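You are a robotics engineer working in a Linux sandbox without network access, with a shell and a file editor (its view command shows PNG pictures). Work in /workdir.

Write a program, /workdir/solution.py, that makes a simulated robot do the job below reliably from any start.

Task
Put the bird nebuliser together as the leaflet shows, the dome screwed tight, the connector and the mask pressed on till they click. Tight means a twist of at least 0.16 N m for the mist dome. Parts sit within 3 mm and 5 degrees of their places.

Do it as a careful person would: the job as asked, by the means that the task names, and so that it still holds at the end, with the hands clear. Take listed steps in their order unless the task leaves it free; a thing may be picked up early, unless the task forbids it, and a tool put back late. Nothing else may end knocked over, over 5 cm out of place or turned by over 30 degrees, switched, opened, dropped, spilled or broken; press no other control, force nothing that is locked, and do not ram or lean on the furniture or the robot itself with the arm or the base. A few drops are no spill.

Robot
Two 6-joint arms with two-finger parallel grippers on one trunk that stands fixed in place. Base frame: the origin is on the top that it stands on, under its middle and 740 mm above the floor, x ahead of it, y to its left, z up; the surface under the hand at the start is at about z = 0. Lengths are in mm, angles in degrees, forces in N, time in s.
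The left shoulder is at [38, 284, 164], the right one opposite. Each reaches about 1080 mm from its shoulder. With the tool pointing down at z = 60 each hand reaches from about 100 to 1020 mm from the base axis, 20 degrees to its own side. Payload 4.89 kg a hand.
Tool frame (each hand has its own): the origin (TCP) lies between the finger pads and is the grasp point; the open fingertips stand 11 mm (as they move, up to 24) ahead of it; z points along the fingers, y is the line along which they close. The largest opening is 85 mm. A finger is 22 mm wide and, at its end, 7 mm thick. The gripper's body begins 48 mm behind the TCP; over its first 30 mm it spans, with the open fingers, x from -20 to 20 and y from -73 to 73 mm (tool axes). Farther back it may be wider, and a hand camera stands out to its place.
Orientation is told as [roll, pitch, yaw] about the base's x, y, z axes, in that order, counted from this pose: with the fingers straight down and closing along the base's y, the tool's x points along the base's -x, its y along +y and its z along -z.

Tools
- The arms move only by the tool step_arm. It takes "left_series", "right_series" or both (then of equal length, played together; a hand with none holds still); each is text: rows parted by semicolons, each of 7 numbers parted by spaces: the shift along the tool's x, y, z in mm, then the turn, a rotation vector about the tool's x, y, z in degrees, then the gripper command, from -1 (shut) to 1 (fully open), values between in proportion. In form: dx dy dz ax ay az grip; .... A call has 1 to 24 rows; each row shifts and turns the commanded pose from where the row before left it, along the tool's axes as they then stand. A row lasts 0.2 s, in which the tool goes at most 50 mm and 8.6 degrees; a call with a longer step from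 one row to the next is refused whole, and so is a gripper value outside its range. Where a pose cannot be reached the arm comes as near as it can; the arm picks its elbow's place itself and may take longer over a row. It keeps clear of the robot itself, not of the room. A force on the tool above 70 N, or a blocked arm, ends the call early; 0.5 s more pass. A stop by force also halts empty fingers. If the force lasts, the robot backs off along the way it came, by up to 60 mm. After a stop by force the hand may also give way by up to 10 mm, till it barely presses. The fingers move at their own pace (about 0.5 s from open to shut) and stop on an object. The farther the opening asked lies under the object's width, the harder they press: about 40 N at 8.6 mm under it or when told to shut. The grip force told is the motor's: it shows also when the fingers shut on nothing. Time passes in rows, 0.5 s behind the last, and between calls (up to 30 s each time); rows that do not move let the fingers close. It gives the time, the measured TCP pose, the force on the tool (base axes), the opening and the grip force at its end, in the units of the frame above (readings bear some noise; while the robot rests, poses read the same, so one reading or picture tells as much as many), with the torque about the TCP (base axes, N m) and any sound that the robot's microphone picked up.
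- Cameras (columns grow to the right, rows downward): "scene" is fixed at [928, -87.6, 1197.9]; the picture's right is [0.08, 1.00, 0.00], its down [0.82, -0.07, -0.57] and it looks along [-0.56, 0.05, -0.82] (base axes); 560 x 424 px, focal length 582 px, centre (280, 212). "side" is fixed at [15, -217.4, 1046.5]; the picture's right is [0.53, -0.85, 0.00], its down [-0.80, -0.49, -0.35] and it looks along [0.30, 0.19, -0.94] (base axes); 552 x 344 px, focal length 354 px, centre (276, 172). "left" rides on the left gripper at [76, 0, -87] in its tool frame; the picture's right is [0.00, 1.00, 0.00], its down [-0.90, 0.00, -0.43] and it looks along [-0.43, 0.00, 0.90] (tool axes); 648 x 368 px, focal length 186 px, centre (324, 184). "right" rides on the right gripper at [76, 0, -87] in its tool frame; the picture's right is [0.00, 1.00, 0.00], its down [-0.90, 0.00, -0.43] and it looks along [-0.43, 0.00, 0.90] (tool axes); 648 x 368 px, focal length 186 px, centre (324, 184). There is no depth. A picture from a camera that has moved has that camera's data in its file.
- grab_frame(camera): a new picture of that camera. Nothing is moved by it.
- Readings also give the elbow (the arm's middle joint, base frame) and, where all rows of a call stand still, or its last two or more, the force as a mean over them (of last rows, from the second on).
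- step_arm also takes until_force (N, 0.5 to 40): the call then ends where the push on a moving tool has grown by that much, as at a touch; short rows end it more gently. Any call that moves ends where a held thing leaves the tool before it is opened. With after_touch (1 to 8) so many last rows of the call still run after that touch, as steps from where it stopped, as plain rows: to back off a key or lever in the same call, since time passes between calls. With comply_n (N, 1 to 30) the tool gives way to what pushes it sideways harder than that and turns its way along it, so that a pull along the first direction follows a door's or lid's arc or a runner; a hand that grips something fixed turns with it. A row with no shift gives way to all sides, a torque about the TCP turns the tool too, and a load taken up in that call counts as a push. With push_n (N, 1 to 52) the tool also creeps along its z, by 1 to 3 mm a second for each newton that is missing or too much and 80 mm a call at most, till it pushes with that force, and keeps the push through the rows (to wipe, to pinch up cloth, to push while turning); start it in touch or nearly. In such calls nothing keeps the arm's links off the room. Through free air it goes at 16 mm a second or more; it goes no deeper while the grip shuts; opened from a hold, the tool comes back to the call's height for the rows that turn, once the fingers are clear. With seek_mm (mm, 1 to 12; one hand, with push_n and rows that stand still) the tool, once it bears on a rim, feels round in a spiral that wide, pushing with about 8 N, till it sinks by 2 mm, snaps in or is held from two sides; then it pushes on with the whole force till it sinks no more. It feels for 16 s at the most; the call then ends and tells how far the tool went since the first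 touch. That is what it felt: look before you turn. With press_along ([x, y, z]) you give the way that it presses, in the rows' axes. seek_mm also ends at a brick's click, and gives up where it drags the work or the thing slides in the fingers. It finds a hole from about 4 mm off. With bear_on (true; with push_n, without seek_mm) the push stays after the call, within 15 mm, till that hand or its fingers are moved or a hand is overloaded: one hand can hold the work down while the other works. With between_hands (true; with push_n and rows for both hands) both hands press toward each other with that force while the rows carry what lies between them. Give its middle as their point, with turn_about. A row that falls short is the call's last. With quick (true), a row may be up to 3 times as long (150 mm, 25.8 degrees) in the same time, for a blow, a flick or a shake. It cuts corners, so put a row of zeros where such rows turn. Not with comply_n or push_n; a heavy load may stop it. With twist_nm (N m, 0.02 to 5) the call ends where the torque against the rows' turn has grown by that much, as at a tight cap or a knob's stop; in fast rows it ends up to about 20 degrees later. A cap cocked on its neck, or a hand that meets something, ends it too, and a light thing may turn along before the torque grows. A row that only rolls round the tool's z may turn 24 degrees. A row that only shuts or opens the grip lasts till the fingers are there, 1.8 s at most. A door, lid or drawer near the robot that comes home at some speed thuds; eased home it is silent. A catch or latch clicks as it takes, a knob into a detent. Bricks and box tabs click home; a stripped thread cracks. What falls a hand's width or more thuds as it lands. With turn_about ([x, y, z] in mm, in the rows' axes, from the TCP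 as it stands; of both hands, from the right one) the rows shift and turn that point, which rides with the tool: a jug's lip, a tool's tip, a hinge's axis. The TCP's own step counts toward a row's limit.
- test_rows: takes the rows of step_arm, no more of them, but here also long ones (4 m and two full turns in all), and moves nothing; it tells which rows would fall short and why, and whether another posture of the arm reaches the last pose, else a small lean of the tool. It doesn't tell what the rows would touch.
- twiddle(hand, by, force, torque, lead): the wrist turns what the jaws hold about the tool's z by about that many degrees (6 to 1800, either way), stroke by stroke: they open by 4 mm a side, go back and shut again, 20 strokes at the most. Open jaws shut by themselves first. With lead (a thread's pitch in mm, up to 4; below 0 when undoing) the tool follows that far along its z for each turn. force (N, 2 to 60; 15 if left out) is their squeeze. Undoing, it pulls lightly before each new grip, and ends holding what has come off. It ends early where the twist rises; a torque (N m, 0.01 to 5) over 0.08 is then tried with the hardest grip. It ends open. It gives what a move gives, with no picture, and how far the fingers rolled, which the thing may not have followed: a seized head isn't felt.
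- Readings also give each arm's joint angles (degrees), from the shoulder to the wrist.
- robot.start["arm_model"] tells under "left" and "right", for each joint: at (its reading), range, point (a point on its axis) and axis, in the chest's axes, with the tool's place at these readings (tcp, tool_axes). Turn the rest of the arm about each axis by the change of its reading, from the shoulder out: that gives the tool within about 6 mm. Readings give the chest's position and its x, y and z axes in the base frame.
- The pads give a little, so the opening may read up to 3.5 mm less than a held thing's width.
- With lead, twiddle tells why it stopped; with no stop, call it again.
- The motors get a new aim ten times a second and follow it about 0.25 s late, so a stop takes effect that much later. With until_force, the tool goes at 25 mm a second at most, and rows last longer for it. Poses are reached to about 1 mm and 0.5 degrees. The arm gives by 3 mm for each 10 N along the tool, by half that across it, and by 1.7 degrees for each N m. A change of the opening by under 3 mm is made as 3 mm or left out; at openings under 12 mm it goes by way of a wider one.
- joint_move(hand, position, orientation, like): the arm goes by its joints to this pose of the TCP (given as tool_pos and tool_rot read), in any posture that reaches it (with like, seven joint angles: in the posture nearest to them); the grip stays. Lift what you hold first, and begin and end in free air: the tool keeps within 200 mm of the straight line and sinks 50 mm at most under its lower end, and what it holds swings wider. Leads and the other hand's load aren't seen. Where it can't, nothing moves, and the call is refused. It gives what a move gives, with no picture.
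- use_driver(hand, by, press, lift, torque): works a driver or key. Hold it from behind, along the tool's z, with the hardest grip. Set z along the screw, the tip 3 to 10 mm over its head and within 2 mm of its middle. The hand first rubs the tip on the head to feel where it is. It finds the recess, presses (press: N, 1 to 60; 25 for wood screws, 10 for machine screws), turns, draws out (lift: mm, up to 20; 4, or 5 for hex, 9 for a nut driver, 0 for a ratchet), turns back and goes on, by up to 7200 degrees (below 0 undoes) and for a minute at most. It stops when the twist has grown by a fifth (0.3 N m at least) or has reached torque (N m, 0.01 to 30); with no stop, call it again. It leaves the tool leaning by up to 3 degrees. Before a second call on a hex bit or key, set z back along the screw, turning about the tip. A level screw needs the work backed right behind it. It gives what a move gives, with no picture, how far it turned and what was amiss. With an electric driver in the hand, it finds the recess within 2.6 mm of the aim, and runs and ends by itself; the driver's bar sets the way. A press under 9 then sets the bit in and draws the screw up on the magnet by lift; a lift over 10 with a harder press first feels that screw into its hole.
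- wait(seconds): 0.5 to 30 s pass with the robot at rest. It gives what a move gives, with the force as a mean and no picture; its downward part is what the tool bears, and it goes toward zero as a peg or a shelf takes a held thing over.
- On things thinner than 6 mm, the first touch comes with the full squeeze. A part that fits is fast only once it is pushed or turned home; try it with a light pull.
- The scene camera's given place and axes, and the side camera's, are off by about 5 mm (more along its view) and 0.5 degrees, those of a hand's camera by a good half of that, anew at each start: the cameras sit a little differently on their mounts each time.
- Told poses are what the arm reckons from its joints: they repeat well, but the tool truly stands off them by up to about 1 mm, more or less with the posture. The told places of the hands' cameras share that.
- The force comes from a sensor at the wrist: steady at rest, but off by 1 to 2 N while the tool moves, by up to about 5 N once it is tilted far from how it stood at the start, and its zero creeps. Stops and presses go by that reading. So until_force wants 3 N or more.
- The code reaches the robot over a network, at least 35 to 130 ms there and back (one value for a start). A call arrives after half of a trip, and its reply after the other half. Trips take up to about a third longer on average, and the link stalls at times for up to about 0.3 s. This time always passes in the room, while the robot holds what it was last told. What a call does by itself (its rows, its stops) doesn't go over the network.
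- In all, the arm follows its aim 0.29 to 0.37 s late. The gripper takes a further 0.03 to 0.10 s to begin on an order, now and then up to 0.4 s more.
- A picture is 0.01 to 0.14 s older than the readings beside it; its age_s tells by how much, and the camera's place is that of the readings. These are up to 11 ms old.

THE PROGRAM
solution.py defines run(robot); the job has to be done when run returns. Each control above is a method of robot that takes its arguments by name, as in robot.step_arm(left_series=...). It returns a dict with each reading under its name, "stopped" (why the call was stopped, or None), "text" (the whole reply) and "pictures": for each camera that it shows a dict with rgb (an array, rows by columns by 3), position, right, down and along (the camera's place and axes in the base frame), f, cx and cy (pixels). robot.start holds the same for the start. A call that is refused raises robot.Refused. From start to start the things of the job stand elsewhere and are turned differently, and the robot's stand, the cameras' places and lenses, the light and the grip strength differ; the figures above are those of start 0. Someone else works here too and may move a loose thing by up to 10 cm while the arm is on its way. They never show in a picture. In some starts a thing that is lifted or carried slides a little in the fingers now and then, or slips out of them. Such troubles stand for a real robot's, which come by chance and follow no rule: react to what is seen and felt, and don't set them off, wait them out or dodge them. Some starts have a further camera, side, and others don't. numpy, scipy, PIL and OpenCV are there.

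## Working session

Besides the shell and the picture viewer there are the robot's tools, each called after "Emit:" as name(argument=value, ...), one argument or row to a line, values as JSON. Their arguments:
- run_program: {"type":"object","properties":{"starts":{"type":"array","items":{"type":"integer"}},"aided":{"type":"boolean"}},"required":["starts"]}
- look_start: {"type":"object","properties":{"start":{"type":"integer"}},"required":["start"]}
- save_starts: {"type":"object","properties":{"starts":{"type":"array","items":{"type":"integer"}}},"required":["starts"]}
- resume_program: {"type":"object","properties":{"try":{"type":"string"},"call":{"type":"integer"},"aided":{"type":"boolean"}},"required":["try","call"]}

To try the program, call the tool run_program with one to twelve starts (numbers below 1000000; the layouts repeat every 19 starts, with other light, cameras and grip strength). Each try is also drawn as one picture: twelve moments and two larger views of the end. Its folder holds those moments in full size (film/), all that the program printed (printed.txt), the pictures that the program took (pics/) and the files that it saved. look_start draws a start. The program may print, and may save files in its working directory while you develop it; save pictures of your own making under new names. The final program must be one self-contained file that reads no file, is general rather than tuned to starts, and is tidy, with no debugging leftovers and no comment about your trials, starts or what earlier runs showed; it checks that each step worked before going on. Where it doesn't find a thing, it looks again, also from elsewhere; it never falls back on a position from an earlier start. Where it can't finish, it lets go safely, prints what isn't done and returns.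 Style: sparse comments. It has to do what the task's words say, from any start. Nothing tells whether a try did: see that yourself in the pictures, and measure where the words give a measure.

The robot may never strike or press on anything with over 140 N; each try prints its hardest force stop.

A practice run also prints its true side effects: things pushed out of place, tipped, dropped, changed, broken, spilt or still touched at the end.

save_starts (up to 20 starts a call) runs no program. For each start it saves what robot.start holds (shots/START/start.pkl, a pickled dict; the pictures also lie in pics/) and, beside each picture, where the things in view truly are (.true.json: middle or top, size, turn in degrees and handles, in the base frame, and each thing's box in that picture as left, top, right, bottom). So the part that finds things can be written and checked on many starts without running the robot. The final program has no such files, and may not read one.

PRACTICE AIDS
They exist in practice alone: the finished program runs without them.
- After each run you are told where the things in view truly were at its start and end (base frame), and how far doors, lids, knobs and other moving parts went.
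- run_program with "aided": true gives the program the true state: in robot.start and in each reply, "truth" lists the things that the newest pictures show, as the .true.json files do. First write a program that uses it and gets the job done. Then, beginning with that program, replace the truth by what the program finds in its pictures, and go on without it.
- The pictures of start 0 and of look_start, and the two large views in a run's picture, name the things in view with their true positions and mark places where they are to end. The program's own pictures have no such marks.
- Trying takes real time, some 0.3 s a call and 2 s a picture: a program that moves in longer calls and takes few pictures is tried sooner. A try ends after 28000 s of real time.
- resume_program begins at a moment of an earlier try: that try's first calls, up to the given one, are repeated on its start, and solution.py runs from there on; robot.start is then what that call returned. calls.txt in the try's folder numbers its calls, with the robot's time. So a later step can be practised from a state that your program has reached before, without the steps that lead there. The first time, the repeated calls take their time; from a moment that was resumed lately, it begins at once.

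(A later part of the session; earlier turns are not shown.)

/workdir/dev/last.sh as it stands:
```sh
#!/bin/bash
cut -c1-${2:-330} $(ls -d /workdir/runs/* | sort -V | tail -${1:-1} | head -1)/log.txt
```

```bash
            rig.slide(hand, tool.shifted((rig.pose(hand).p[2] - tool.p[2]) * Z))
        self.back_off(hand)
        self.room.fitted[DOME] = upright(self.room.unit.p + DOME.seat * Z)
        if tight < 2:
            raise Trouble("the dome does not come tight")

    def click_home(self, hand, part, clicks):
        """Presses on the part's top with the fingertips, harder each time, until it has clicked."""
        rig = self.rig
        opening = rig.asked[hand] = 32 if part is MASK else 0
        tool = self.from_above(hand, part.seat + part.length + tip_reach(opening), opening)
        rig.slide(hand, tool.shifted(12 * Z))
        rig.slide(hand, tool.shifted(-3 * Z), step=2, until_force=6)
        for force in (14, 22, 30, 38, 45, 52, 52):
            if rig.clicks > clicks:
                break
            rig.hold_still(hand, 3, push_n=force)
        rig.aim[hand] = rig.pose(hand)
        rig.asked[hand] = opening
        self.back_off(hand)
        if rig.clicks == clicks:
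            raise Trouble(f"the {part.name} does not click")
        self.room.fitted[part] = upright(self.room.unit.p + part.seat * Z)

    def sits(self, hand, part, view, level):
        """Whether the picture shows the part upright on the neck's axis at about this level."""
        seat = upright(self.neck[hand] + level * Z)
        pose, share = refine(part, [view], lambda x: seat @ nudge([*x, 0]), np.array([0.7, 0.7, 4, 3, 3]))
        return share > 0.45 and np.linalg.norm(pose.p - seat.p) < 2.5 and angle(pose.axis, Z) < 4

    def mount(self, part):
        move = self.take(part)
        hand, clicks = move.hand, self.rig.clicks
        if not move.seats:
            self.set_down(move.release)
            return False
        self.insert(move.release)
        if part is DOME:
            self.screw(hand)
        elif part in (CONNECTOR, MASK):
            self.click_home(hand, part, clicks)
        view = self.eyes.look(hand) if part in (CUP, BAFFLE) else \
            self.eyes.inspect(hand, part.middle(self.room.fitted[part]), 170, (-30, -15, 45))
        if not self.sits(hand, part, view, part.seat):
            del self.room.fitted[part]
            raise Trouble(f"the {part.name} does not sit right")
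        return True

    def recover(self):
        if self.hold and self.gripping():
            self.set_down()
        elif self.hold:
            self.let_go()

    def assemble(self):
        self.prepare()
        for part in PARTS:
            for _ in range(12):
                try:
                    self.recover()
                    if self.mount(part):
                        self.done.append(part)
                        print(f"The {part.name} is in place.")
                        break
                except Trouble as trouble:
                    print(f"Trying again: {trouble}.")
            else:
                raise Trouble(f"the {part.name} could not be fitted")


def run(robot):
    job = Job(robot)
    try:
        job.assemble()
    except Trouble as trouble:
        print(f"Stopped: {trouble}.")
        print("Not done:", ", ".join(part.name for part in PARTS if part not in job.done))
    for step in (job.recover, lambda: job.rig.park("left"), lambda: job.rig.park("right")):
        try:
            step()
        except Trouble as trouble:
            print(f"Not done: {trouble}.")
E
python3 - <<'E'
s=open('/workdir/dev/p5_plan.py').read()
s=s.replace('''class Room:
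    """What is known of the table: the compressor, the leaflet and the parts."""

    def __init__(self):
        self.unit = None
        self.leaflet = None
        self.loose = {}
        self.fitted = {}
''','''@dataclass
class Room:
    """What is known of the table: the compressor, the leaflet and the parts."""
    unit: Pose = None
    leaflet: Pose = None
    loose: dict = field(default_factory=dict)
    fitted: dict = field(default_factory=dict)
''')
open('/workdir/dev/p5_plan.py','w').write(s)
s=open('/workdir/dev/p1_base.py').read()
s=s.replace('import dataclass, replace','import dataclass, field, replace')
open('/workdir/dev/p1_base.py','w').write(s)
s=open('/workdir/dev/p2_see.py').read()
s+='''

def in_hand(part, held, view):
    """The pose in the tool's frame of a part last known at this one, and the share of its outline found."""
    def place(x):
        return view.tool @ held.turned(spin(Y, x[3]), 12 * Z).shifted(x[:3])

    pose, share = refine(part, [view], place, np.array([2, 0.3, 2, 3]), (8, 5, 3, 2, 2))
    return view.tool.inv() @ pose, share
'''
open('/workdir/dev/p2_see.py','w').write(s)
E
cat > dev/spy.py <<'E'
"""Development harness: logs calls, saves pictures with state and truth, logs fits."""
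import pickle,time,builtins,math,numpy as np
np.set_printoptions(precision=2,suppress=True,linewidth=250)
F=None; T0=time.time()
def log(*a):
    global F
    if F is None: F=open('log.txt','a')
    builtins.print(*a,file=F,flush=True)
def short(t):
    if not t: return ''
    return 'UF' if 'changed by as much as was asked' in t else t[:200]
class Spy:
    def __init__(s,robot,G):
        s.r=robot; s.start=robot.start; s.Refused=robot.Refused; s.n=0; s.pic=0; s.state=robot.start; s.G=G; s.job=None; s.truth={}; s.lastpic=None
    def __getattr__(s,name):
        f=getattr(s.r,name)
        def call(**k):
            s.n+=1
            try: r=f(**k)
            except s.Refused as e: log('#%d REFUSED'%s.n,name,e); raise
            if name=='grab_frame':
                cam=k['camera']; d=dict(r['pictures'][cam]); d['state']={a:b for a,b in s.state.items() if a not in('pictures','text')}; d['truth']=r.get('truth'); d['hand']=cam
                j=s.job; P=lambda p:None if p is None else (p.p,p.R)
                if j: d['job']=dict(unit=P(j.room.unit),leaflet=P(j.room.leaflet),loose={a.name:P(b) for a,b in j.room.loose.items()},fitted={a.name:P(b) for a,b in j.room.fitted.items()},mount={h:P(m) for h,m in j.eyes.mount.items()},lens={h:P(m) for h,m in j.eyes.lens.items()},grey=dict(j.eyes.grey),neck=dict(j.neck),hold=j.hold and (j.hold.part.name,P(j.hold.pose),j.hold.width))
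                s.pic+=1; pickle.dump(d,open('v%03d.pkl'%s.pic,'wb')); s.truth={t['name']:t for t in r.get('truth') or []}
                log('#%d pic v%03d %s'%(s.n,s.pic,cam))
            elif name=='test_rows':
                if 'every row is in reach' not in r['text']: log('#%d test_rows'%s.n,r['text'][:260].replace('\n',' '))
            else:
                s.state=r
                extra={a:r[a] for a in r if not a.startswith(('left_','right_','chest','stopped')) and 'joints allow' not in a and a not in('time','text','pictures','truth')}
                if name!='wait' or extra or r.get('stopped'):
                    h=k.get('hand') or ('left' if 'left_series' in k else 'right')
                    o={a:b for a,b in k.items() if not a.endswith('series') and a not in('hand','press_along')}
                    log('#%d t%.0f'%(s.n,r['time']),name[:4],h[0],o or '',r[h+'_tool_pos'],r[h+'_tool_rot'],'F',r.get(h+'_mean force',r[h+'_ft_force']),'w',r[h+'_grip_width'],r[h+'_gripper_force'],short(r['stopped']),extra or '')
            return r
        return call
def instrument(G,robot):
    spy=Spy(robot,G); angle=G['angle']; Z=G['Z']
    def P(part,p): return 'None' if p is None else '%s lean %.1f dir %.0f'%(part.middle(p),angle(p.axis,Z),math.degrees(math.atan2(p.axis[1],p.axis[0])))
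    def tr(part):
        t=spy.truth.get(part.name); return ' TRUE %s tilt %s yaw %s z %s'%(t['centre'],t['tilt'],t['yaw'],t['foot_top_z']) if t else ''
    def wrap(owner,name,after):
        f=owner[name] if isinstance(owner,dict) else getattr(owner,name)
        def g(*a,**k):
            t=time.time(); r=f(*a,**k); m=after(r,*a,**k)
            if m: log('   ',name,m,'(%.1fs)'%(time.time()-t))
            return r
        owner.__setitem__(name,g) if isinstance(owner,dict) else setattr(owner,name,g)
    J=G['Job']; R=G['Rotation']
    wrap(J,'__init__',lambda r,j,rb:setattr(spy,'job',j))
    wrap(G,'identify',lambda r,part,*a,**k:'%s %.2f %s%s'%(part.name[-6:],r[0],P(part,r[1]),tr(part)) if r[1] is not None or part.name in spy.truth else '')
    wrap(G,'calibrate',lambda r,*a:'mount %s %s unit %s yaw %.2f share %.2f'%(r[0].p,R.from_matrix(r[0].R).as_rotvec(degrees=True),r[1].p,math.degrees(math.atan2(r[1].R[1,0],r[1].R[0,0])),r[2]))
    wrap(G,'best_place',lambda r,*a:'%s yaw %.1f score %.2f'%(r[0].p,math.degrees(math.atan2(r[0].R[1,0],r[0].R[0,0])),r[1]))
    wrap(G,'in_hand',lambda r,part,held,view,*a:'%s moved %s turn %.1f share %.2f -> %s%s'%(part.name[-6:],r[0].p-held.p,R.from_matrix(r[0].R@held.R.T).as_rotvec(degrees=True)[1],r[1],P(part,view.tool@r[0]),tr(part)))
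    st=G['settle']; rf=G['refine']; last={}
    def settle(*a,**k): last['s']=st(*a,**k); return last['s']
    def refine(*a,**k): last['r']=rf(*a,**k); return last['r']
    G['settle']=settle; G['refine']=refine
    fo=J.follow
    def follow(j,part,*a):
        b=j.room.loose[part]; first=[]
        def settle1(*a,**k):
            r=st(*a,**k)
            if not first: first.append(1); log('    follow %s %.2f shift %s %s%s'%(part.name[-6:],r[0],part.middle(r[1])-part.middle(b),P(part,r[1]),tr(part)))
            return r
        G['settle']=settle1
        try: return fo(j,part,*a)
        finally: G['settle']=settle
    J.follow=follow
    wrap(J,'sits',lambda r,j,hand,part,*a,**k:'%s %s off %s lean %.1f share %.2f%s'%(part.name[-6:],r,last['r'][0].p-j.neck[hand]-part.seat*Z,angle(last['r'][0].axis,Z),last['r'][1],tr(part)))
    wrap(J,'reach_for',lambda m,*a:'%s seats %s w %s score %.1f grasp %s %s release %s %s'%(m.hand,m.seats,m.width,m.score,m.grasp.p,m.grasp.axis,m.release.p,m.release.axis))
    wrap(J,'level',lambda r,*a:'%.1f'%r if last.get('l')!=round(r,1) and not last.__setitem__('l',round(r,1)) else '')
    wrap(G['Rig'],'travel',lambda r,rig,h,g:'' if r else 'NO WAY %s %s %s'%(h,g.p,g.axis))
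    def pr(*a): builtins.print(*a); log('>>>',*a,'[%.0fs]'%(time.time()-T0))
    G['print']=pr
    return spy
E
cat > dev/build.py <<'E'
import sys
src=''.join(open('/workdir/dev/%s.py'%f).read().rstrip('\n')+'\n\n' for f in ('p1_base','p3_arm','p2_see','p4_rig','p5_plan','p6_eyes','p7_job')).rstrip('\n')+'\n'
if 'final' not in sys.argv:
    src+='''

import sys; sys.path.insert(0,'/workdir/dev')
import spy as _spy
_run = run
def run(robot):
    robot = _spy.instrument(globals(), robot)
'''+(open(sys.argv[1]).read() if len(sys.argv)>1 else '    _run(robot)\n')
open('/workdir/solution.py','w').write(src)
compile(src,'solution.py','exec'); print(len(src.splitlines()),'lines')
E
sed -i "s/'p6_eyes')/'p6_eyes','p7_job')/; s/'p1_base','p2_see','p3_arm'/'p1_base','p3_arm','p2_see'/" dev/load.py
python3 dev/build.py
```

```text
1407 lines
```

Emit:
run_program(
  starts=[1],
  aided=true,
)

```text
start 1: the program ran to its end; ended at 825 s after 647 calls; force stops 0; side effects: none; picture: runs/019_start1/film.png
truly, at the start (base frame, mm): medicine cup middle [324.0, 234.0, 16.0], turned -136.0 degrees; mist baffle middle [230.0, -64.0, 13.0], turned 15.0 degrees; mist dome middle [384.0, -37.0, 29.0], turned 74.0 degrees; ribbed connector middle [194.0, 265.0, 15.0], turned -16.0 degrees; beak mask middle [263.0, -156.0, 30.0], turned 125.0 degrees; leaflet middle [541.0, 139.0, 133.0], turned -92.0 degrees
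truly, at the end (base frame, mm): medicine cup middle [328.0, 60.0, 66.0], turned -161.0 degrees; mist baffle middle [230.0, -64.0, 13.0], turned 15.0 degrees; mist dome middle [384.0, -37.0, 29.0], turned 74.0 degrees; ribbed connector middle [194.0, 265.0, 15.0], turned -16.0 degrees; beak mask middle [263.0, -156.0, 30.0], turned 125.0 degrees
Trying again: the medicine cup does not sit right.
Trying again: the medicine cup does not sit right.
Trying again: the medicine cup does not sit right.
Trying again: the medicine cup does not sit right.
Trying again: the medicine cup does not sit right.
Trying again: the medicine cup does not sit right.
Trying again: the medicine cup does not sit right.
Trying again: the medicine cup does not sit right.
Trying again: the medicine cup does not sit right.
Trying again: the medicine cup does not sit right.
Trying again: the medicine cup does not sit right.
Trying again: the medicine cup does not sit right.
Stopped: the medicine cup could not be fitted.
Not done: medicine cup, mist baffle, mist dome, ribbed connector, beak mask
```

```bash
cd /workdir; dev/last.sh 1 230 | head -220
```

```text
#1 t1 step l  [583.2, 389.6, 389.6] [0.1, 0.0, 0.0] F [0.1, 0.2, -0.2] w 85.2 0.1  
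#2 t3 step r  [543.4, -139.2, 390.5] [0.0, 0.0, 0.0] F [-0.2, -0.5, 0.4] w 85.2 0.1  
#4 t4 step r  [379.4, -199.9, 379.7] [-0.1, -15.0, 0.0] F [0.0, -0.2, 1.3] w 85.2 0.1  
#6 pic v001 right
#8 t8 step l  [380.1, 200.7, 379.4] [-0.1, -15.0, 0.2] F [0.5, -0.1, 0.2] w 85.2 0.0  
#10 pic v002 left
#12 t10 step r  [290.1, -200.1, 400.5] [0.0, 9.7, 0.0] F [0.5, -0.6, 0.4] w 85.2 0.0  
#14 pic v003 right
#16 t13 step l  [290.3, 199.9, 399.9] [0.0, 9.9, 0.1] F [0.1, 0.7, -0.2] w 85.2 0.0  
#18 pic v004 left
    best_place [440.  143.5  -0. ] yaw -1.8 score 2.08 (0.4s)
    best_place [328.    61.67   0.  ] yaw 1.8 score 2.95 (0.7s)
#20 t18 step r  [400.1, -519.8, 380.1] [0.3, 0.2, 0.2] F [-0.2, -0.4, 1.3] w 85.2 0.0  
#22 t21 step l  [364.3, 68.5, 119.7] [0.0, 0.0, -30.0] F [-0.5, 0.2, 0.7] w 85.2 0.1  
#24 pic v005 left
#26 t25 step l  [305.3, 52.5, 119.8] [0.2, 0.0, -119.9] F [0.1, 0.6, 0.4] w 85.2 0.0  
#28 pic v006 left
#30 t29 step l  [316.8, 89.0, 131.9] [0.0, -25.1, 179.8] F [0.0, 0.7, -1.2] w 85.2 0.2  
#32 pic v007 left
#34 t33 step l  [220.3, 89.8, 195.7] [0.3, 29.9, -179.9] F [-0.4, -0.8, 0.7] w 85.2 0.0  
#36 pic v008 left
    calibrate mount [-1.18  1.79 -0.15] [ 0.08 -0.02  0.37] unit [328.15  59.58   0.64] yaw -0.14 share 0.99 (0.1s)
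#38 t40 step l  [400.7, 519.6, 380.4] [0.1, 0.2, 0.1] F [-0.2, 0.0, 0.2] w 85.2 0.0  
#40 t46 step r  [360.4, 137.8, 303.3] [0.0, 0.1, 59.7] F [-0.4, -0.3, 0.8] w 85.2 0.1  
#41 t47 step r  [350.6, 125.4, 120.6] [0.0, 0.0, 60.2] F [0.0, -0.4, 0.7] w 85.2 0.1  
#43 pic v009 right
#45 t52 step r  [366.8, 65.6, 120.4] [0.3, 0.1, -30.0] F [-0.3, -0.2, 0.4] w 85.2 0.0  
#47 pic v010 right
#49 t56 step r  [322.7, 78.6, 132.1] [0.2, -25.2, -120.3] F [0.5, -0.3, -0.1] w 85.2 0.1  
#51 pic v011 right
#53 t60 step r  [327.9, -20.5, 195.0] [0.2, 30.1, -89.8] F [-0.3, 0.1, 0.8] w 85.2 0.0  
#55 pic v012 right
    calibrate mount [-1.02 -3.34 -3.18] [-0.46 -0.31  0.15] unit [327.09  59.97   0.11] yaw 0.03 share 0.99 (0.1s)
#57 t65 step r  [380.5, -200.2, 379.5] [0.1, -14.7, 0.0] F [0.6, -0.6, 0.5] w 85.2 0.0  
#59 pic v013 right
#61 t68 step l  [380.6, 199.9, 380.7] [0.4, -15.0, 0.0] F [0.1, 0.6, 0.7] w 85.2 0.1  
#63 pic v014 left
#65 t71 step l  [290.4, 199.7, 399.6] [-0.1, 10.0, -0.2] F [0.2, 0.6, -0.4] w 85.2 0.1  
#67 pic v015 left
#69 t74 step r  [291.1, -199.9, 400.5] [-0.1, 10.0, -0.1] F [0.6, -0.4, 0.3] w 85.2 0.1  
#71 pic v016 right
    identify ne cup 0.91 [323.63 235.26  16.  ] lean 0.0 dir 0 TRUE [324.0, 234.0, 16.0] tilt 0 yaw -136.0 z [0.0, 32.0] (0.6s)
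    identify baffle 0.94 [229.21 -64.1   12.5 ] lean 0.0 dir 0 TRUE [230.0, -64.0, 13.0] tilt 0 yaw 15.0 z [0.0, 25.0] (0.2s)
    identify t dome 0.87 [383.09 -36.66  29.  ] lean 90.0 dir 75 TRUE [384.0, -37.0, 29.0] tilt 90 yaw 74.0 z [0.0, 57.0] (2.2s)
    identify nector 0.93 [193.07 264.94  15.  ] lean 90.0 dir -15 TRUE [194.0, 265.0, 15.0] tilt 90 yaw -16.0 z [0.0, 30.0] (0.2s)
    identify k mask 0.89 [ 262.08 -155.9    29.5 ] lean 0.0 dir 0 TRUE [263.0, -156.0, 30.0] tilt 0 yaw 125.0 z [0.0, 59.0] (2.8s)
#73 t84 step r  [399.9, -520.3, 379.9] [0.2, 0.1, 0.1] F [0.0, 0.1, 0.8] w 85.2 0.1  
#75 t86 step l  [320.3, 235.3, 121.5] [-0.1, -22.0, 0.1] F [-0.1, -0.2, 0.7] w 85.2 0.1  
#77 pic v017 left
#79 t91 step l  [324.1, 237.4, 121.5] [0.2, -22.0, -90.1] F [-0.6, -0.1, -0.5] w 85.2 0.0  
#81 pic v018 left
    identify ne cup 0.93 [323.79 234.26  16.  ] lean 0.0 dir 0 TRUE [324.0, 234.0, 16.0] tilt 0 yaw -136.0 z [0.0, 32.0] (0.3s)
    identify baffle 0.92 [228.93 -63.6   12.5 ] lean 0.0 dir 0 TRUE [230.0, -64.0, 13.0] tilt 0 yaw 15.0 z [0.0, 25.0] (0.1s)
    identify t dome 0.70 [381.51 -32.57  29.  ] lean 90.0 dir 78 TRUE [384.0, -37.0, 29.0] tilt 90 yaw 74.0 z [0.0, 57.0] (2.9s)
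    identify nector 0.95 [193.89 264.64  15.  ] lean 90.0 dir -16 TRUE [194.0, 265.0, 15.0] tilt 90 yaw -16.0 z [0.0, 30.0] (0.1s)
    identify k mask 0.75 [ 263.26 -146.33   29.5 ] lean 0.0 dir 0 TRUE [263.0, -156.0, 30.0] tilt 0 yaw 125.0 z [0.0, 59.0] (0.9s)
#83 t102 step l  [400.2, 519.3, 379.5] [0.0, 0.0, -0.1] F [-0.2, 0.2, -0.3] w 85.2 0.0  
#85 t108 step r  [417.6, 143.9, 395.5] [-0.1, 0.1, 53.0] F [-0.1, -0.4, 0.6] w 54.0 0.0  
#86 t111 step r  [324.9, 234.3, 94.2] [-0.1, 0.1, 59.8] F [0.0, -0.1, 0.9] w 54.0 0.1  
    reach_for right seats True w 38 score 16.5 grasp [323.79 234.26  39.76] [ 0.  0. -1.] release [327.09  59.97  89.87] [ 0.  0. -1.] (15.2s)
#89 pic v019 right
    follow ne cup 0.97 shift [-1.36  0.26  0.  ] [322.44 234.53  16.  ] lean 0.0 dir 0 TRUE [324.0, 234.0, 16.0] tilt 0 yaw -136.0 z [0.0, 32.0]
#90 t113 step r  [323.0, 234.0, 84.1] [-0.1, 0.1, 59.8] F [0.1, -0.4, 0.9] w 54.0 0.0  
#91 t116 step r {'until_force': 6} [323.1, 234.6, 39.4] [-0.1, 0.0, 59.8] F [0.2, 0.0, 1.2] w 54.0 0.1  
#93 pic v020 right
    follow ne cup 0.95 shift [0.23 0.1  0.  ] [322.67 234.62  16.  ] lean 0.0 dir 0 TRUE [324.0, 234.0, 16.0] tilt 0 yaw -136.0 z [0.0, 32.0]
#94 t118 step r  [323.1, 234.6, 39.4] [-0.1, 0.0, 60.0] F [0.15, -0.14, 1.1] w 37.6 46.4  
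#95 t120 step r  [323.9, 234.5, 94.1] [-0.1, 0.1, 60.0] F [0.0, 0.1, 0.6] w 37.6 46.4  
#97 t122 step r  [327.4, 60.2, 120.8] [0.2, -0.2, 53.6] F [0.0, 0.1, 0.8] w 37.6 46.3  
#99 pic v021 right
    in_hand ne cup moved [0.34 0.13 1.12] turn 1.1 share 1.00 -> [327.27  61.18  95.9 ] lean 0.9 dir 39 TRUE [328.0, 60.0, 97.0] tilt 0 yaw -142.0 z [81.0, 113.0] (0.0s)
#100 t124 step r  [327.9, 59.5, 113.9] [0.2, -0.9, 53.6] F [-0.1, -0.2, 0.6] w 37.6 46.2  
#101 t127 step r {'until_force': 5} [327.6, 59.5, 89.8] [-0.2, -1.2, 53.6] F [-0.1, -0.1, 1.7] w 37.6 46.0 UF 
    level 49.2 (0.0s)
#102 t128 step r  [327.6, 59.5, 89.7] [-0.1, -1.2, 53.6] F [-0.25, -0.17, 1.38] w 54.4 0.1  
#103 t130 step r  [326.9, 58.8, 144.8] [-0.2, -1.2, 53.6] F [-0.4, -0.8, 0.4] w 54.4 0.1  
#105 pic v022 right
    sits ne cup False off [ 3.16  4.64 -0.81] lean 11.5 share 0.93 TRUE [328.0, 60.0, 66.0] tilt 0 yaw -141.0 z [50.0, 82.0] (0.0s)
>>> Trying again: the medicine cup does not sit right. [131s]
#107 t134 step r  [379.2, -200.9, 379.8] [0.1, -14.9, -0.3] F [0.5, -0.2, 0.8] w 54.4 0.1  
#109 pic v023 right
#111 t138 step l  [379.1, 199.5, 379.7] [0.5, -14.9, -0.3] F [0.0, 0.4, 0.4] w 85.2 0.1  
#113 pic v024 left
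#115 t140 step l  [290.0, 199.2, 399.7] [0.1, 9.9, -0.2] F [-0.1, 0.4, -0.5] w 85.2 0.1  
#117 pic v025 left
#119 t143 step r  [290.0, -200.0, 400.2] [0.2, 9.9, -0.1] F [-0.1, -0.3, 0.8] w 54.4 0.2  
#121 pic v026 right
    identify ne cup 0.82 [328.17  59.75  66.  ] lean 0.0 dir 0 TRUE [328.0, 60.0, 66.0] tilt 0 yaw -141.0 z [50.0, 82.0] (0.7s)
    identify baffle 0.95 [229.07 -64.08  12.5 ] lean 0.0 dir 0 TRUE [230.0, -64.0, 13.0] tilt 0 yaw 15.0 z [0.0, 25.0] (0.2s)
    identify t dome 0.86 [383.12 -36.58  29.  ] lean 90.0 dir 75 TRUE [384.0, -37.0, 29.0] tilt 90 yaw 74.0 z [0.0, 57.0] (2.1s)
    identify nector 0.92 [193.19 265.08  15.  ] lean 90.0 dir -15 TRUE [194.0, 265.0, 15.0] tilt 90 yaw -16.0 z [0.0, 30.0] (0.2s)
    identify k mask 0.89 [ 262.15 -155.95   29.5 ] lean 0.0 dir 0 TRUE [263.0, -156.0, 30.0] tilt 0 yaw 125.0 z [0.0, 59.0] (2.5s)
#123 t152 step r  [399.1, -520.0, 380.1] [0.1, 0.0, -0.1] F [-0.2, -0.5, 0.7] w 54.4 0.1  
#125 t155 step l  [325.3, 61.5, 171.2] [-0.2, -21.9, -29.9] F [-0.5, -0.2, 0.1] w 85.2 0.1  
#127 pic v027 left
#129 t160 step l  [327.9, -32.7, 117.8] [0.2, 39.8, -90.0] F [0.8, 1.2, 0.2] w 85.2 0.1  
#131 pic v028 left
    identify ne cup 0.83 [328.41  60.11  66.  ] lean 0.0 dir 0 TRUE [328.0, 60.0, 66.0] tilt 0 yaw -141.0 z [50.0, 82.0] (0.4s)
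    identify baffle 0.99 [229.71 -63.83  12.5 ] lean 0.0 dir 0 TRUE [230.0, -64.0, 13.0] tilt 0 yaw 15.0 z [0.0, 25.0] (0.3s)
    identify t dome 0.84 [383.95 -36.84  29.  ] lean 90.0 dir 74 TRUE [384.0, -37.0, 29.0] tilt 90 yaw 74.0 z [0.0, 57.0] (1.2s)
    identify nector 0.92 [193.78 266.69  15.  ] lean 90.0 dir -18 TRUE [194.0, 265.0, 15.0] tilt 90 yaw -16.0 z [0.0, 30.0] (0.1s)
    identify k mask 0.89 [ 262.43 -154.16   29.5 ] lean 0.0 dir 0 TRUE [263.0, -156.0, 30.0] tilt 0 yaw 125.0 z [0.0, 59.0] (0.4s)
#133 t171 step l  [400.4, 519.6, 380.0] [-0.2, 0.2, -0.2] F [-0.4, 0.3, -0.3] w 85.2 0.0  
#135 t175 step r  [328.0, 59.6, 144.3] [0.0, 0.3, 44.7] F [-0.2, -0.3, 0.6] w 54.4 0.2  
    reach_for right seats True w 38 score 7.7 grasp [328.41  60.11  89.76] [ 0.  0. -1.] release [327.09  59.97  89.87] [ 0.  0. -1.] (12.4s)
#138 pic v029 right
    follow ne cup 0.85 shift [-0.85  0.37  0.  ] [327.56  60.49  66.  ] lean 0.0 dir 0 TRUE [328.0, 60.0, 66.0] tilt 0 yaw -141.0 z [50.0, 82.0]
#139 t178 step r  [327.8, 60.0, 134.7] [0.1, 0.3, 44.7] F [0.2, -0.6, 0.8] w 54.4 0.1  
#140 t180 step r {'until_force': 6} [327.7, 60.2, 89.6] [0.1, 0.3, 44.7] F [0.5, 0.0, 0.4] w 54.4 0.0  
#142 pic v030 right
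    follow ne cup 0.83 shift [-0.61 -0.39  0.  ] [326.96  60.09  66.  ] lean 0.0 dir 0 TRUE [328.0, 60.0, 66.0] tilt 0 yaw -141.0 z [50.0, 82.0]
#143 t183 step r  [327.7, 60.4, 89.6] [0.1, 0.2, 45.1] F [0.3, -0.07, 0.5] w 37.6 46.8  
#144 t184 step r  [327.9, 59.6, 144.3] [0.1, 0.3, 45.1] F [0.1, 0.5, 0.2] w 37.6 46.4  
#146 t185 step r  [327.9, 60.1, 121.0] [0.1, 0.2, 43.6] F [0.1, 0.3, 0.7] w 37.6 46.7  
#148 pic v031 right
    in_hand ne cup moved [-0.48 -0.02  0.82] turn 0.5 share 1.00 -> [327.59  60.52  96.41] lean 0.5 dir 28 TRUE [328.0, 60.0, 98.0] tilt 0 yaw -143.0 z [82.0, 114.0] (0.0s)
#149 t187 step r  [326.9, 59.9, 113.8] [-0.2, -0.2, 43.6] F [0.1, 0.1, 0.7] w 37.6 46.7  
#150 t190 step r {'until_force': 5} [327.0, 60.1, 89.7] [0.2, -0.5, 43.6] F [0.2, 0.3, 1.2] w 37.6 46.6 UF 
#151 t191 step r  [326.9, 60.1, 89.7] [0.2, -0.5, 43.6] F [0.11, 0.07, 1.16] w 54.4 0.1  
#152 t193 step r  [326.7, 59.9, 144.6] [0.2, -0.5, 43.6] F [0.3, -0.2, 0.3] w 54.4 0.1  
#154 pic v032 right
    sits ne cup False off [ 3.57  4.1  -1.09] lean 11.5 share 0.88 TRUE [328.0, 60.0, 66.0] tilt 0 yaw -143.0 z [50.0, 82.0] (0.0s)
>>> Trying again: the medicine cup does not sit right. [195s]
#156 t197 step r  [380.0, -199.5, 380.7] [-0.1, -15.0, 0.1] F [0.4, 0.0, 0.4] w 54.4 0.1  
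#158 pic v033 right
#160 t200 step l  [378.7, 200.1, 380.1] [0.4, -14.8, -0.1] F [-0.1, 0.3, 0.3] w 85.2 0.1  
#162 pic v034 left
#164 t203 step r  [289.8, -199.5, 400.7] [-0.2, 9.8, -0.2] F [0.1, -0.2, -0.1] w 54.4 0.0  
#166 pic v035 right
#168 t206 step l  [289.9, 200.4, 400.4] [0.0, 10.1, -0.3] F [-0.1, 1.0, -0.2] w 85.2 0.0  
#170 pic v036 left
    identify ne cup 0.82 [327.34  59.71  66.  ] lean 0.0 dir 0 TRUE [328.0, 60.0, 66.0] tilt 0 yaw -143.0 z [50.0, 82.0] (0.7s)
    identify baffle 0.93 [229.19 -64.58  12.5 ] lean 0.0 dir 0 TRUE [230.0, -64.0, 13.0] tilt 0 yaw 15.0 z [0.0, 25.0] (0.2s)
    identify t dome 0.86 [383.04 -36.72  29.  ] lean 90.0 dir 75 TRUE [384.0, -37.0, 29.0] tilt 90 yaw 74.0 z [0.0, 57.0] (2.2s)
    identify nector 0.91 [192.84 264.59  15.  ] lean 90.0 dir -15 TRUE [194.0, 265.0, 15.0] tilt 90 yaw -16.0 z [0.0, 30.0] (0.2s)
    identify k mask 0.89 [ 262.11 -156.06   29.5 ] lean 0.0 dir 0 TRUE [263.0, -156.0, 30.0] tilt 0 yaw 125.0 z [0.0, 59.0] (2.5s)
#172 t215 step r  [400.0, -519.8, 380.9] [0.0, -0.1, 0.1] F [-0.1, 0.0, 0.6] w 54.4 0.0  
#174 t218 step l  [323.8, 61.2, 171.7] [0.1, -21.7, -30.1] F [-0.1, 0.0, 0.7] w 85.2 0.1  
#176 pic v037 left
#178 t223 step l  [326.5, -32.0, 118.8] [-0.3, 39.7, -90.5] F [0.5, 1.0, 0.0] w 85.2 0.1  
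#180 pic v038 left
    identify ne cup 0.83 [327.74  60.09  66.  ] lean 0.0 dir 0 TRUE [328.0, 60.0, 66.0] tilt 0 yaw -143.0 z [50.0, 82.0] (0.4s)
    identify baffle 0.96 [229.54 -64.03  12.5 ] lean 0.0 dir 0 TRUE [230.0, -64.0, 13.0] tilt 0 yaw 15.0 z [0.0, 25.0] (0.3s)
    identify t dome 0.83 [384.31 -37.25  29.  ] lean 90.0 dir 73 TRUE [384.0, -37.0, 29.0] tilt 90 yaw 74.0 z [0.0, 57.0] (1.1s)
    identify nector 0.91 [193.67 266.69  15.  ] lean 90.0 dir -18 TRUE [194.0, 265.0, 15.0] tilt 90 yaw -16.0 z [0.0, 30.0] (0.1s)
    identify k mask 0.89 [ 262.28 -154.28   29.5 ] lean 0.0 dir 0 TRUE [263.0, -156.0, 30.0] tilt 0 yaw 125.0 z [0.0, 59.0] (0.5s)
#182 t234 step l  [400.3, 519.9, 379.0] [-0.1, -0.1, -0.1] F [0.0, 0.1, -0.1] w 85.2 0.1  
#184 t238 step r  [327.9, 60.4, 144.0] [-0.2, 0.1, 44.9] F [-0.2, -0.3, 0.3] w 54.4 0.1  
    reach_for right seats True w 38 score 7.9 grasp [327.74  60.09  89.76] [ 0.  0. -1.] release [327.09  59.97  89.87] [ 0.  0. -1.] (12.4s)
#187 pic v039 right
    follow ne cup 0.83 shift [-1.22  0.52  0.  ] [326.52  60.6   66.  ] lean 0.0 dir 0 TRUE [328.0, 60.0, 66.0] tilt 0 yaw -143.0 z [50.0, 82.0]
#188 t240 step r  [326.8, 60.8, 134.8] [-0.1, 0.2, 44.9] F [-0.2, -0.4, 0.9] w 54.4 0.1  
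#189 t243 step r {'until_force': 6} [327.2, 60.6, 89.6] [-0.1, 0.1, 44.9] F [0.0, 0.3, 1.2] w 54.4 0.0  
#191 pic v040 right
    follow ne cup 0.83 shift [-0.11 -0.2   0.  ] [326.41  60.41  66.  ] lean 0.0 dir 0 TRUE [328.0, 60.0, 66.0] tilt 0 yaw -143.0 z [50.0, 82.0]
#192 t246 step r  [327.0, 60.4, 89.9] [-0.2, 0.0, 44.9] F [1.27, -0.03, 0.96] w 37.6 46.9  
#193 t247 step r  [327.1, 60.5, 144.5] [-0.1, 0.2, 44.9] F [0.2, -0.2, -0.2] w 37.6 46.7  
#195 t248 step r  [327.2, 59.6, 121.3] [0.3, -0.2, 43.9] F [-0.5, 0.1, 0.3] w 37.6 47.0  
#197 pic v041 right
    in_hand ne cup moved [0.05 0.   0.56] turn 0.3 share 1.00 -> [327.1   60.68  96.76] lean 0.3 dir -34 TRUE [327.0, 60.0, 98.0] tilt 0 yaw -145.0 z [82.0, 114.0] (0.0s)
#198 t250 step r  [327.4, 60.0, 113.7] [0.0, -0.6, 43.9] F [0.1, 0.3, 0.5] w 37.6 46.8  
#199 t253 step r {'until_force': 5} [328.1, 60.0, 89.7] [0.0, -0.5, 43.9] F [-0.4, -0.7, 4.0] w 37.6 46.3  
    level 49.1 (0.0s)
#200 t254 step r  [327.9, 60.1, 87.8] [0.0, -0.5, 43.9] F [-0.03, -0.32, 1.4] w 54.4 0.0  
#201 t255 step r  [327.7, 59.7, 141.5] [0.0, -0.5, 43.9] F [0.0, 0.2, -0.1] w 54.4 0.0  
#203 pic v042 right
    sits ne cup False off [ 3.69  3.96 -0.98] lean 10.7 share 0.90 TRUE [329.0, 60.0, 66.0] tilt 0 yaw -145.0 z [50.0, 82.0] (0.0s)
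>>> Trying again: the medicine cup does not sit right. [261s]
#205 t259 step r  [379.9, -199.2, 379.4] [0.0, -14.9, -0.1] F [0.1, 0.1, -0.2] w 54.4 0.1  
#207 pic v043 right
#209 t263 step l  [380.2, 200.4, 379.9] [0.1, -14.9, 0.1] F [0.3, 0.1, 0.4] w 85.2 0.1  
#211 pic v044 left
#213 t266 step r  [290.1, -198.6, 400.0] [-0.3, 10.1, -0.1] F [-0.2, 0.1, 0.2] w 54.4 0.0  
#215 pic v045 right
#217 t268 step l  [290.0, 200.4, 400.5] [-0.2, 10.0, -0.2] F [-0.1, 0.4, -0.6] w 85.2 0.1  
#219 pic v046 left
    identify ne cup 0.82 [328.13  59.83  66.  ] lean 0.0 dir 0 TRUE [329.0, 60.0, 66.0] tilt 0 yaw -145.0 z [50.0, 82.0] (0.7s)
    identify baffle 0.93 [229.   -64.39  12.5 ] lean 0.0 dir 0 TRUE [230.0, -64.0, 13.0] tilt 0 yaw 15.0 z [0.0, 25.0] (0.2s)
    identify t dome 0.87 [383.26 -36.76  29.  ] lean 90.0 dir 74 TRUE [384.0, -37.0, 29.0] tilt 90 yaw 74.0 z [0.0, 57.0] (2.1s)
    identify nector 0.92 [192.88 264.82  15.  ] lean 90.0 dir -16 TRUE [194.0, 265.0, 15.0] tilt 90 yaw -16.0 z [0.0, 30.0] (0.2s)
    identify k mask 0.90 [ 262.06 -155.98   29.5 ] lean 0.0 dir 0 TRUE [263.0, -156.0, 30.0] tilt 0 yaw 125.0 z [0.0, 59.0] (2.4s)
#221 t278 step r  [400.3, -519.4, 380.1] [0.4, 0.1, 0.2] F [0.3, 0.1, 0.1] w 54.4 0.0  
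#223 t281 step l  [325.5, 61.8, 171.7] [-0.2, -21.8, -30.0] F [-0.2, -0.4, 0.4] w 85.2 0.1  
#225 pic v047 left
#227 t285 step l  [328.5, -32.0, 118.0] [0.0, 40.0, -89.9] F [0.4, 1.1, -0.2] w 85.2 0.1  
#229 pic v048 left
    identify ne cup 0.84 [328.81  59.96  66.  ] lean 0.0 dir 0 TRUE [329.0, 60.0, 66.0] tilt 0 yaw -145.0 z [50.0, 82.0] (0.4s)
    identify baffle 0.99 [229.52 -63.92  12.5 ] lean 0.0 dir 0 TRUE [230.0, -64.0, 13.0] tilt 0 yaw 15.0 z [0.0, 25.0] (0.2s)
    identify t dome 0.83 [384.29 -37.23  29.  ] lean 90.0 dir 74 TRUE [384.0, -37.0, 29.0] tilt 90 yaw 74.0 z [0.0, 57.0] (1.1s)
    identify nector 0.93 [193.71 266.69  15.  ] lean 90.0 dir -18 TRUE [194.0, 265.0, 15.0] tilt 90 yaw -16.0 z [0.0, 30.0] (0.1s)
    identify k mask 0.89 [ 262.16 -154.37   29.5 ] lean 0.0 dir 0 TRUE [263.0, -156.0, 30.0] tilt 0 yaw 125.0 z [0.0, 59.0] (0.4s)
#231 t295 step l  [400.8, 519.5, 380.1] [-0.1, -0.1, -0.2] F [0.2, 0.4, -0.3] w 85.2 0.1  
#233 t300 step r  [328.0, 59.8, 142.6] [0.0, 0.1, 45.0] F [0.5, -0.4, 0.5] w 54.4 0.0  
    reach_for right seats True w 38 score 7.6 grasp [328.81  59.96  89.76] [ 0.  0. -1.] release [327.09  59.97  89.87] [ 0.  0. -1.] (12.1s)
#236 pic v049 right
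    follow ne cup 0.85 shift [-1.32  0.25  0.  ] [327.49  60.21  66.  ] lean 0.0 dir 0 TRUE [329.0, 60.0, 66.0] tilt 0 yaw -145.0 z [50.0, 82.0]
#237 t302 step r  [328.3, 59.5, 135.4] [-0.1, 0.2, 44.9] F [0.1, -0.3, 0.7] w 54.4 0.0  
#238 t305 step r {'until_force': 6} [328.4, 59.9, 90.3] [-0.1, 0.2, 44.9] F [-0.2, 0.5, 0.6] w 54.4 0.0  
#240 pic v050 right
    follow ne cup 0.83 shift [-0.09 -0.11  0.  ] [327.4  60.1  66. ] lean 0.0 dir 0 TRUE [329.0, 60.0, 66.0] tilt 0 yaw -145.0 z [50.0, 82.0]
#241 t308 step r  [328.3, 60.0, 90.3] [0.0, 0.2, 45.0] F [-0.33, 0.31, 0.53] w 37.2 46.1  
#242 t310 step r  [328.4, 59.0, 145.0] [0.0, 0.2, 45.0] F [0.1, 0.0, 0.1] w 37.2 46.4  
#244 t310 step r  [327.4, 60.6, 121.9] [0.0, 0.2, 40.8] F [0.4, -0.1, 0.3] w 37.2 46.9  
#246 pic v051 right
    in_hand ne cup moved [0.01 0.04 0.62] turn 0.5 share 1.00 -> [327.32  60.61  96.98] lean 0.4 dir 42 TRUE [328.0, 60.0, 98.0] tilt 0 yaw -149.0 z [82.0, 114.0] (0.0s)
#247 t313 step r  [327.5, 59.2, 114.7] [-0.3, -0.2, 40.4] F [0.0, 0.0, 0.5] w 37.2 46.5  
#248 t315 step r {'until_force': 5} [327.4, 59.9, 90.3] [0.0, -0.4, 40.7] F [0.3, -0.3, 0.9] w 37.2 46.1 UF 
    level 49.3 (0.0s)
#249 t316 step r  [327.4, 59.9, 90.2] [0.0, -0.4, 40.7] F [0.23, -0.14, 0.61] w 54.4 0.1  
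#250 t318 step r  [327.5, 59.1, 145.5] [0.0, -0.4, 40.7] F [0.0, 0.3, 0.4] w 54.4 0.0  
#252 pic v052 right
    sits ne cup False off [ 4.01  3.69 -1.04] lean 11.6 share 0.93 TRUE [328.0, 60.0, 66.0] tilt 0 yaw -149.0 z [50.0, 82.0] (0.0s)
>>> Trying again: the medicine cup does not sit right. [324s]
#254 t322 step r  [380.2, -200.0, 379.8] [0.1, -14.9, -0.1] F [0.6, 0.1, 0.4] w 54.4 0.0  
#256 pic v053 right
#258 t326 step l  [379.3, 199.3, 380.0] [0.4, -15.0, -0.1] F [-0.2, 0.1, 0.5] w 85.2 0.1  
#260 pic v054 left
#262 t328 step l  [289.8, 199.7, 399.9] [0.1, 9.7, -0.2] F [0.2, 0.8, -0.6] w 85.2 0.1  
#264 pic v055 left
#266 t331 step r  [290.6, -199.9, 400.6] [0.0, 9.7, -0.2] F [0.3, -0.1, -0.5] w 54.4 0.1  
```

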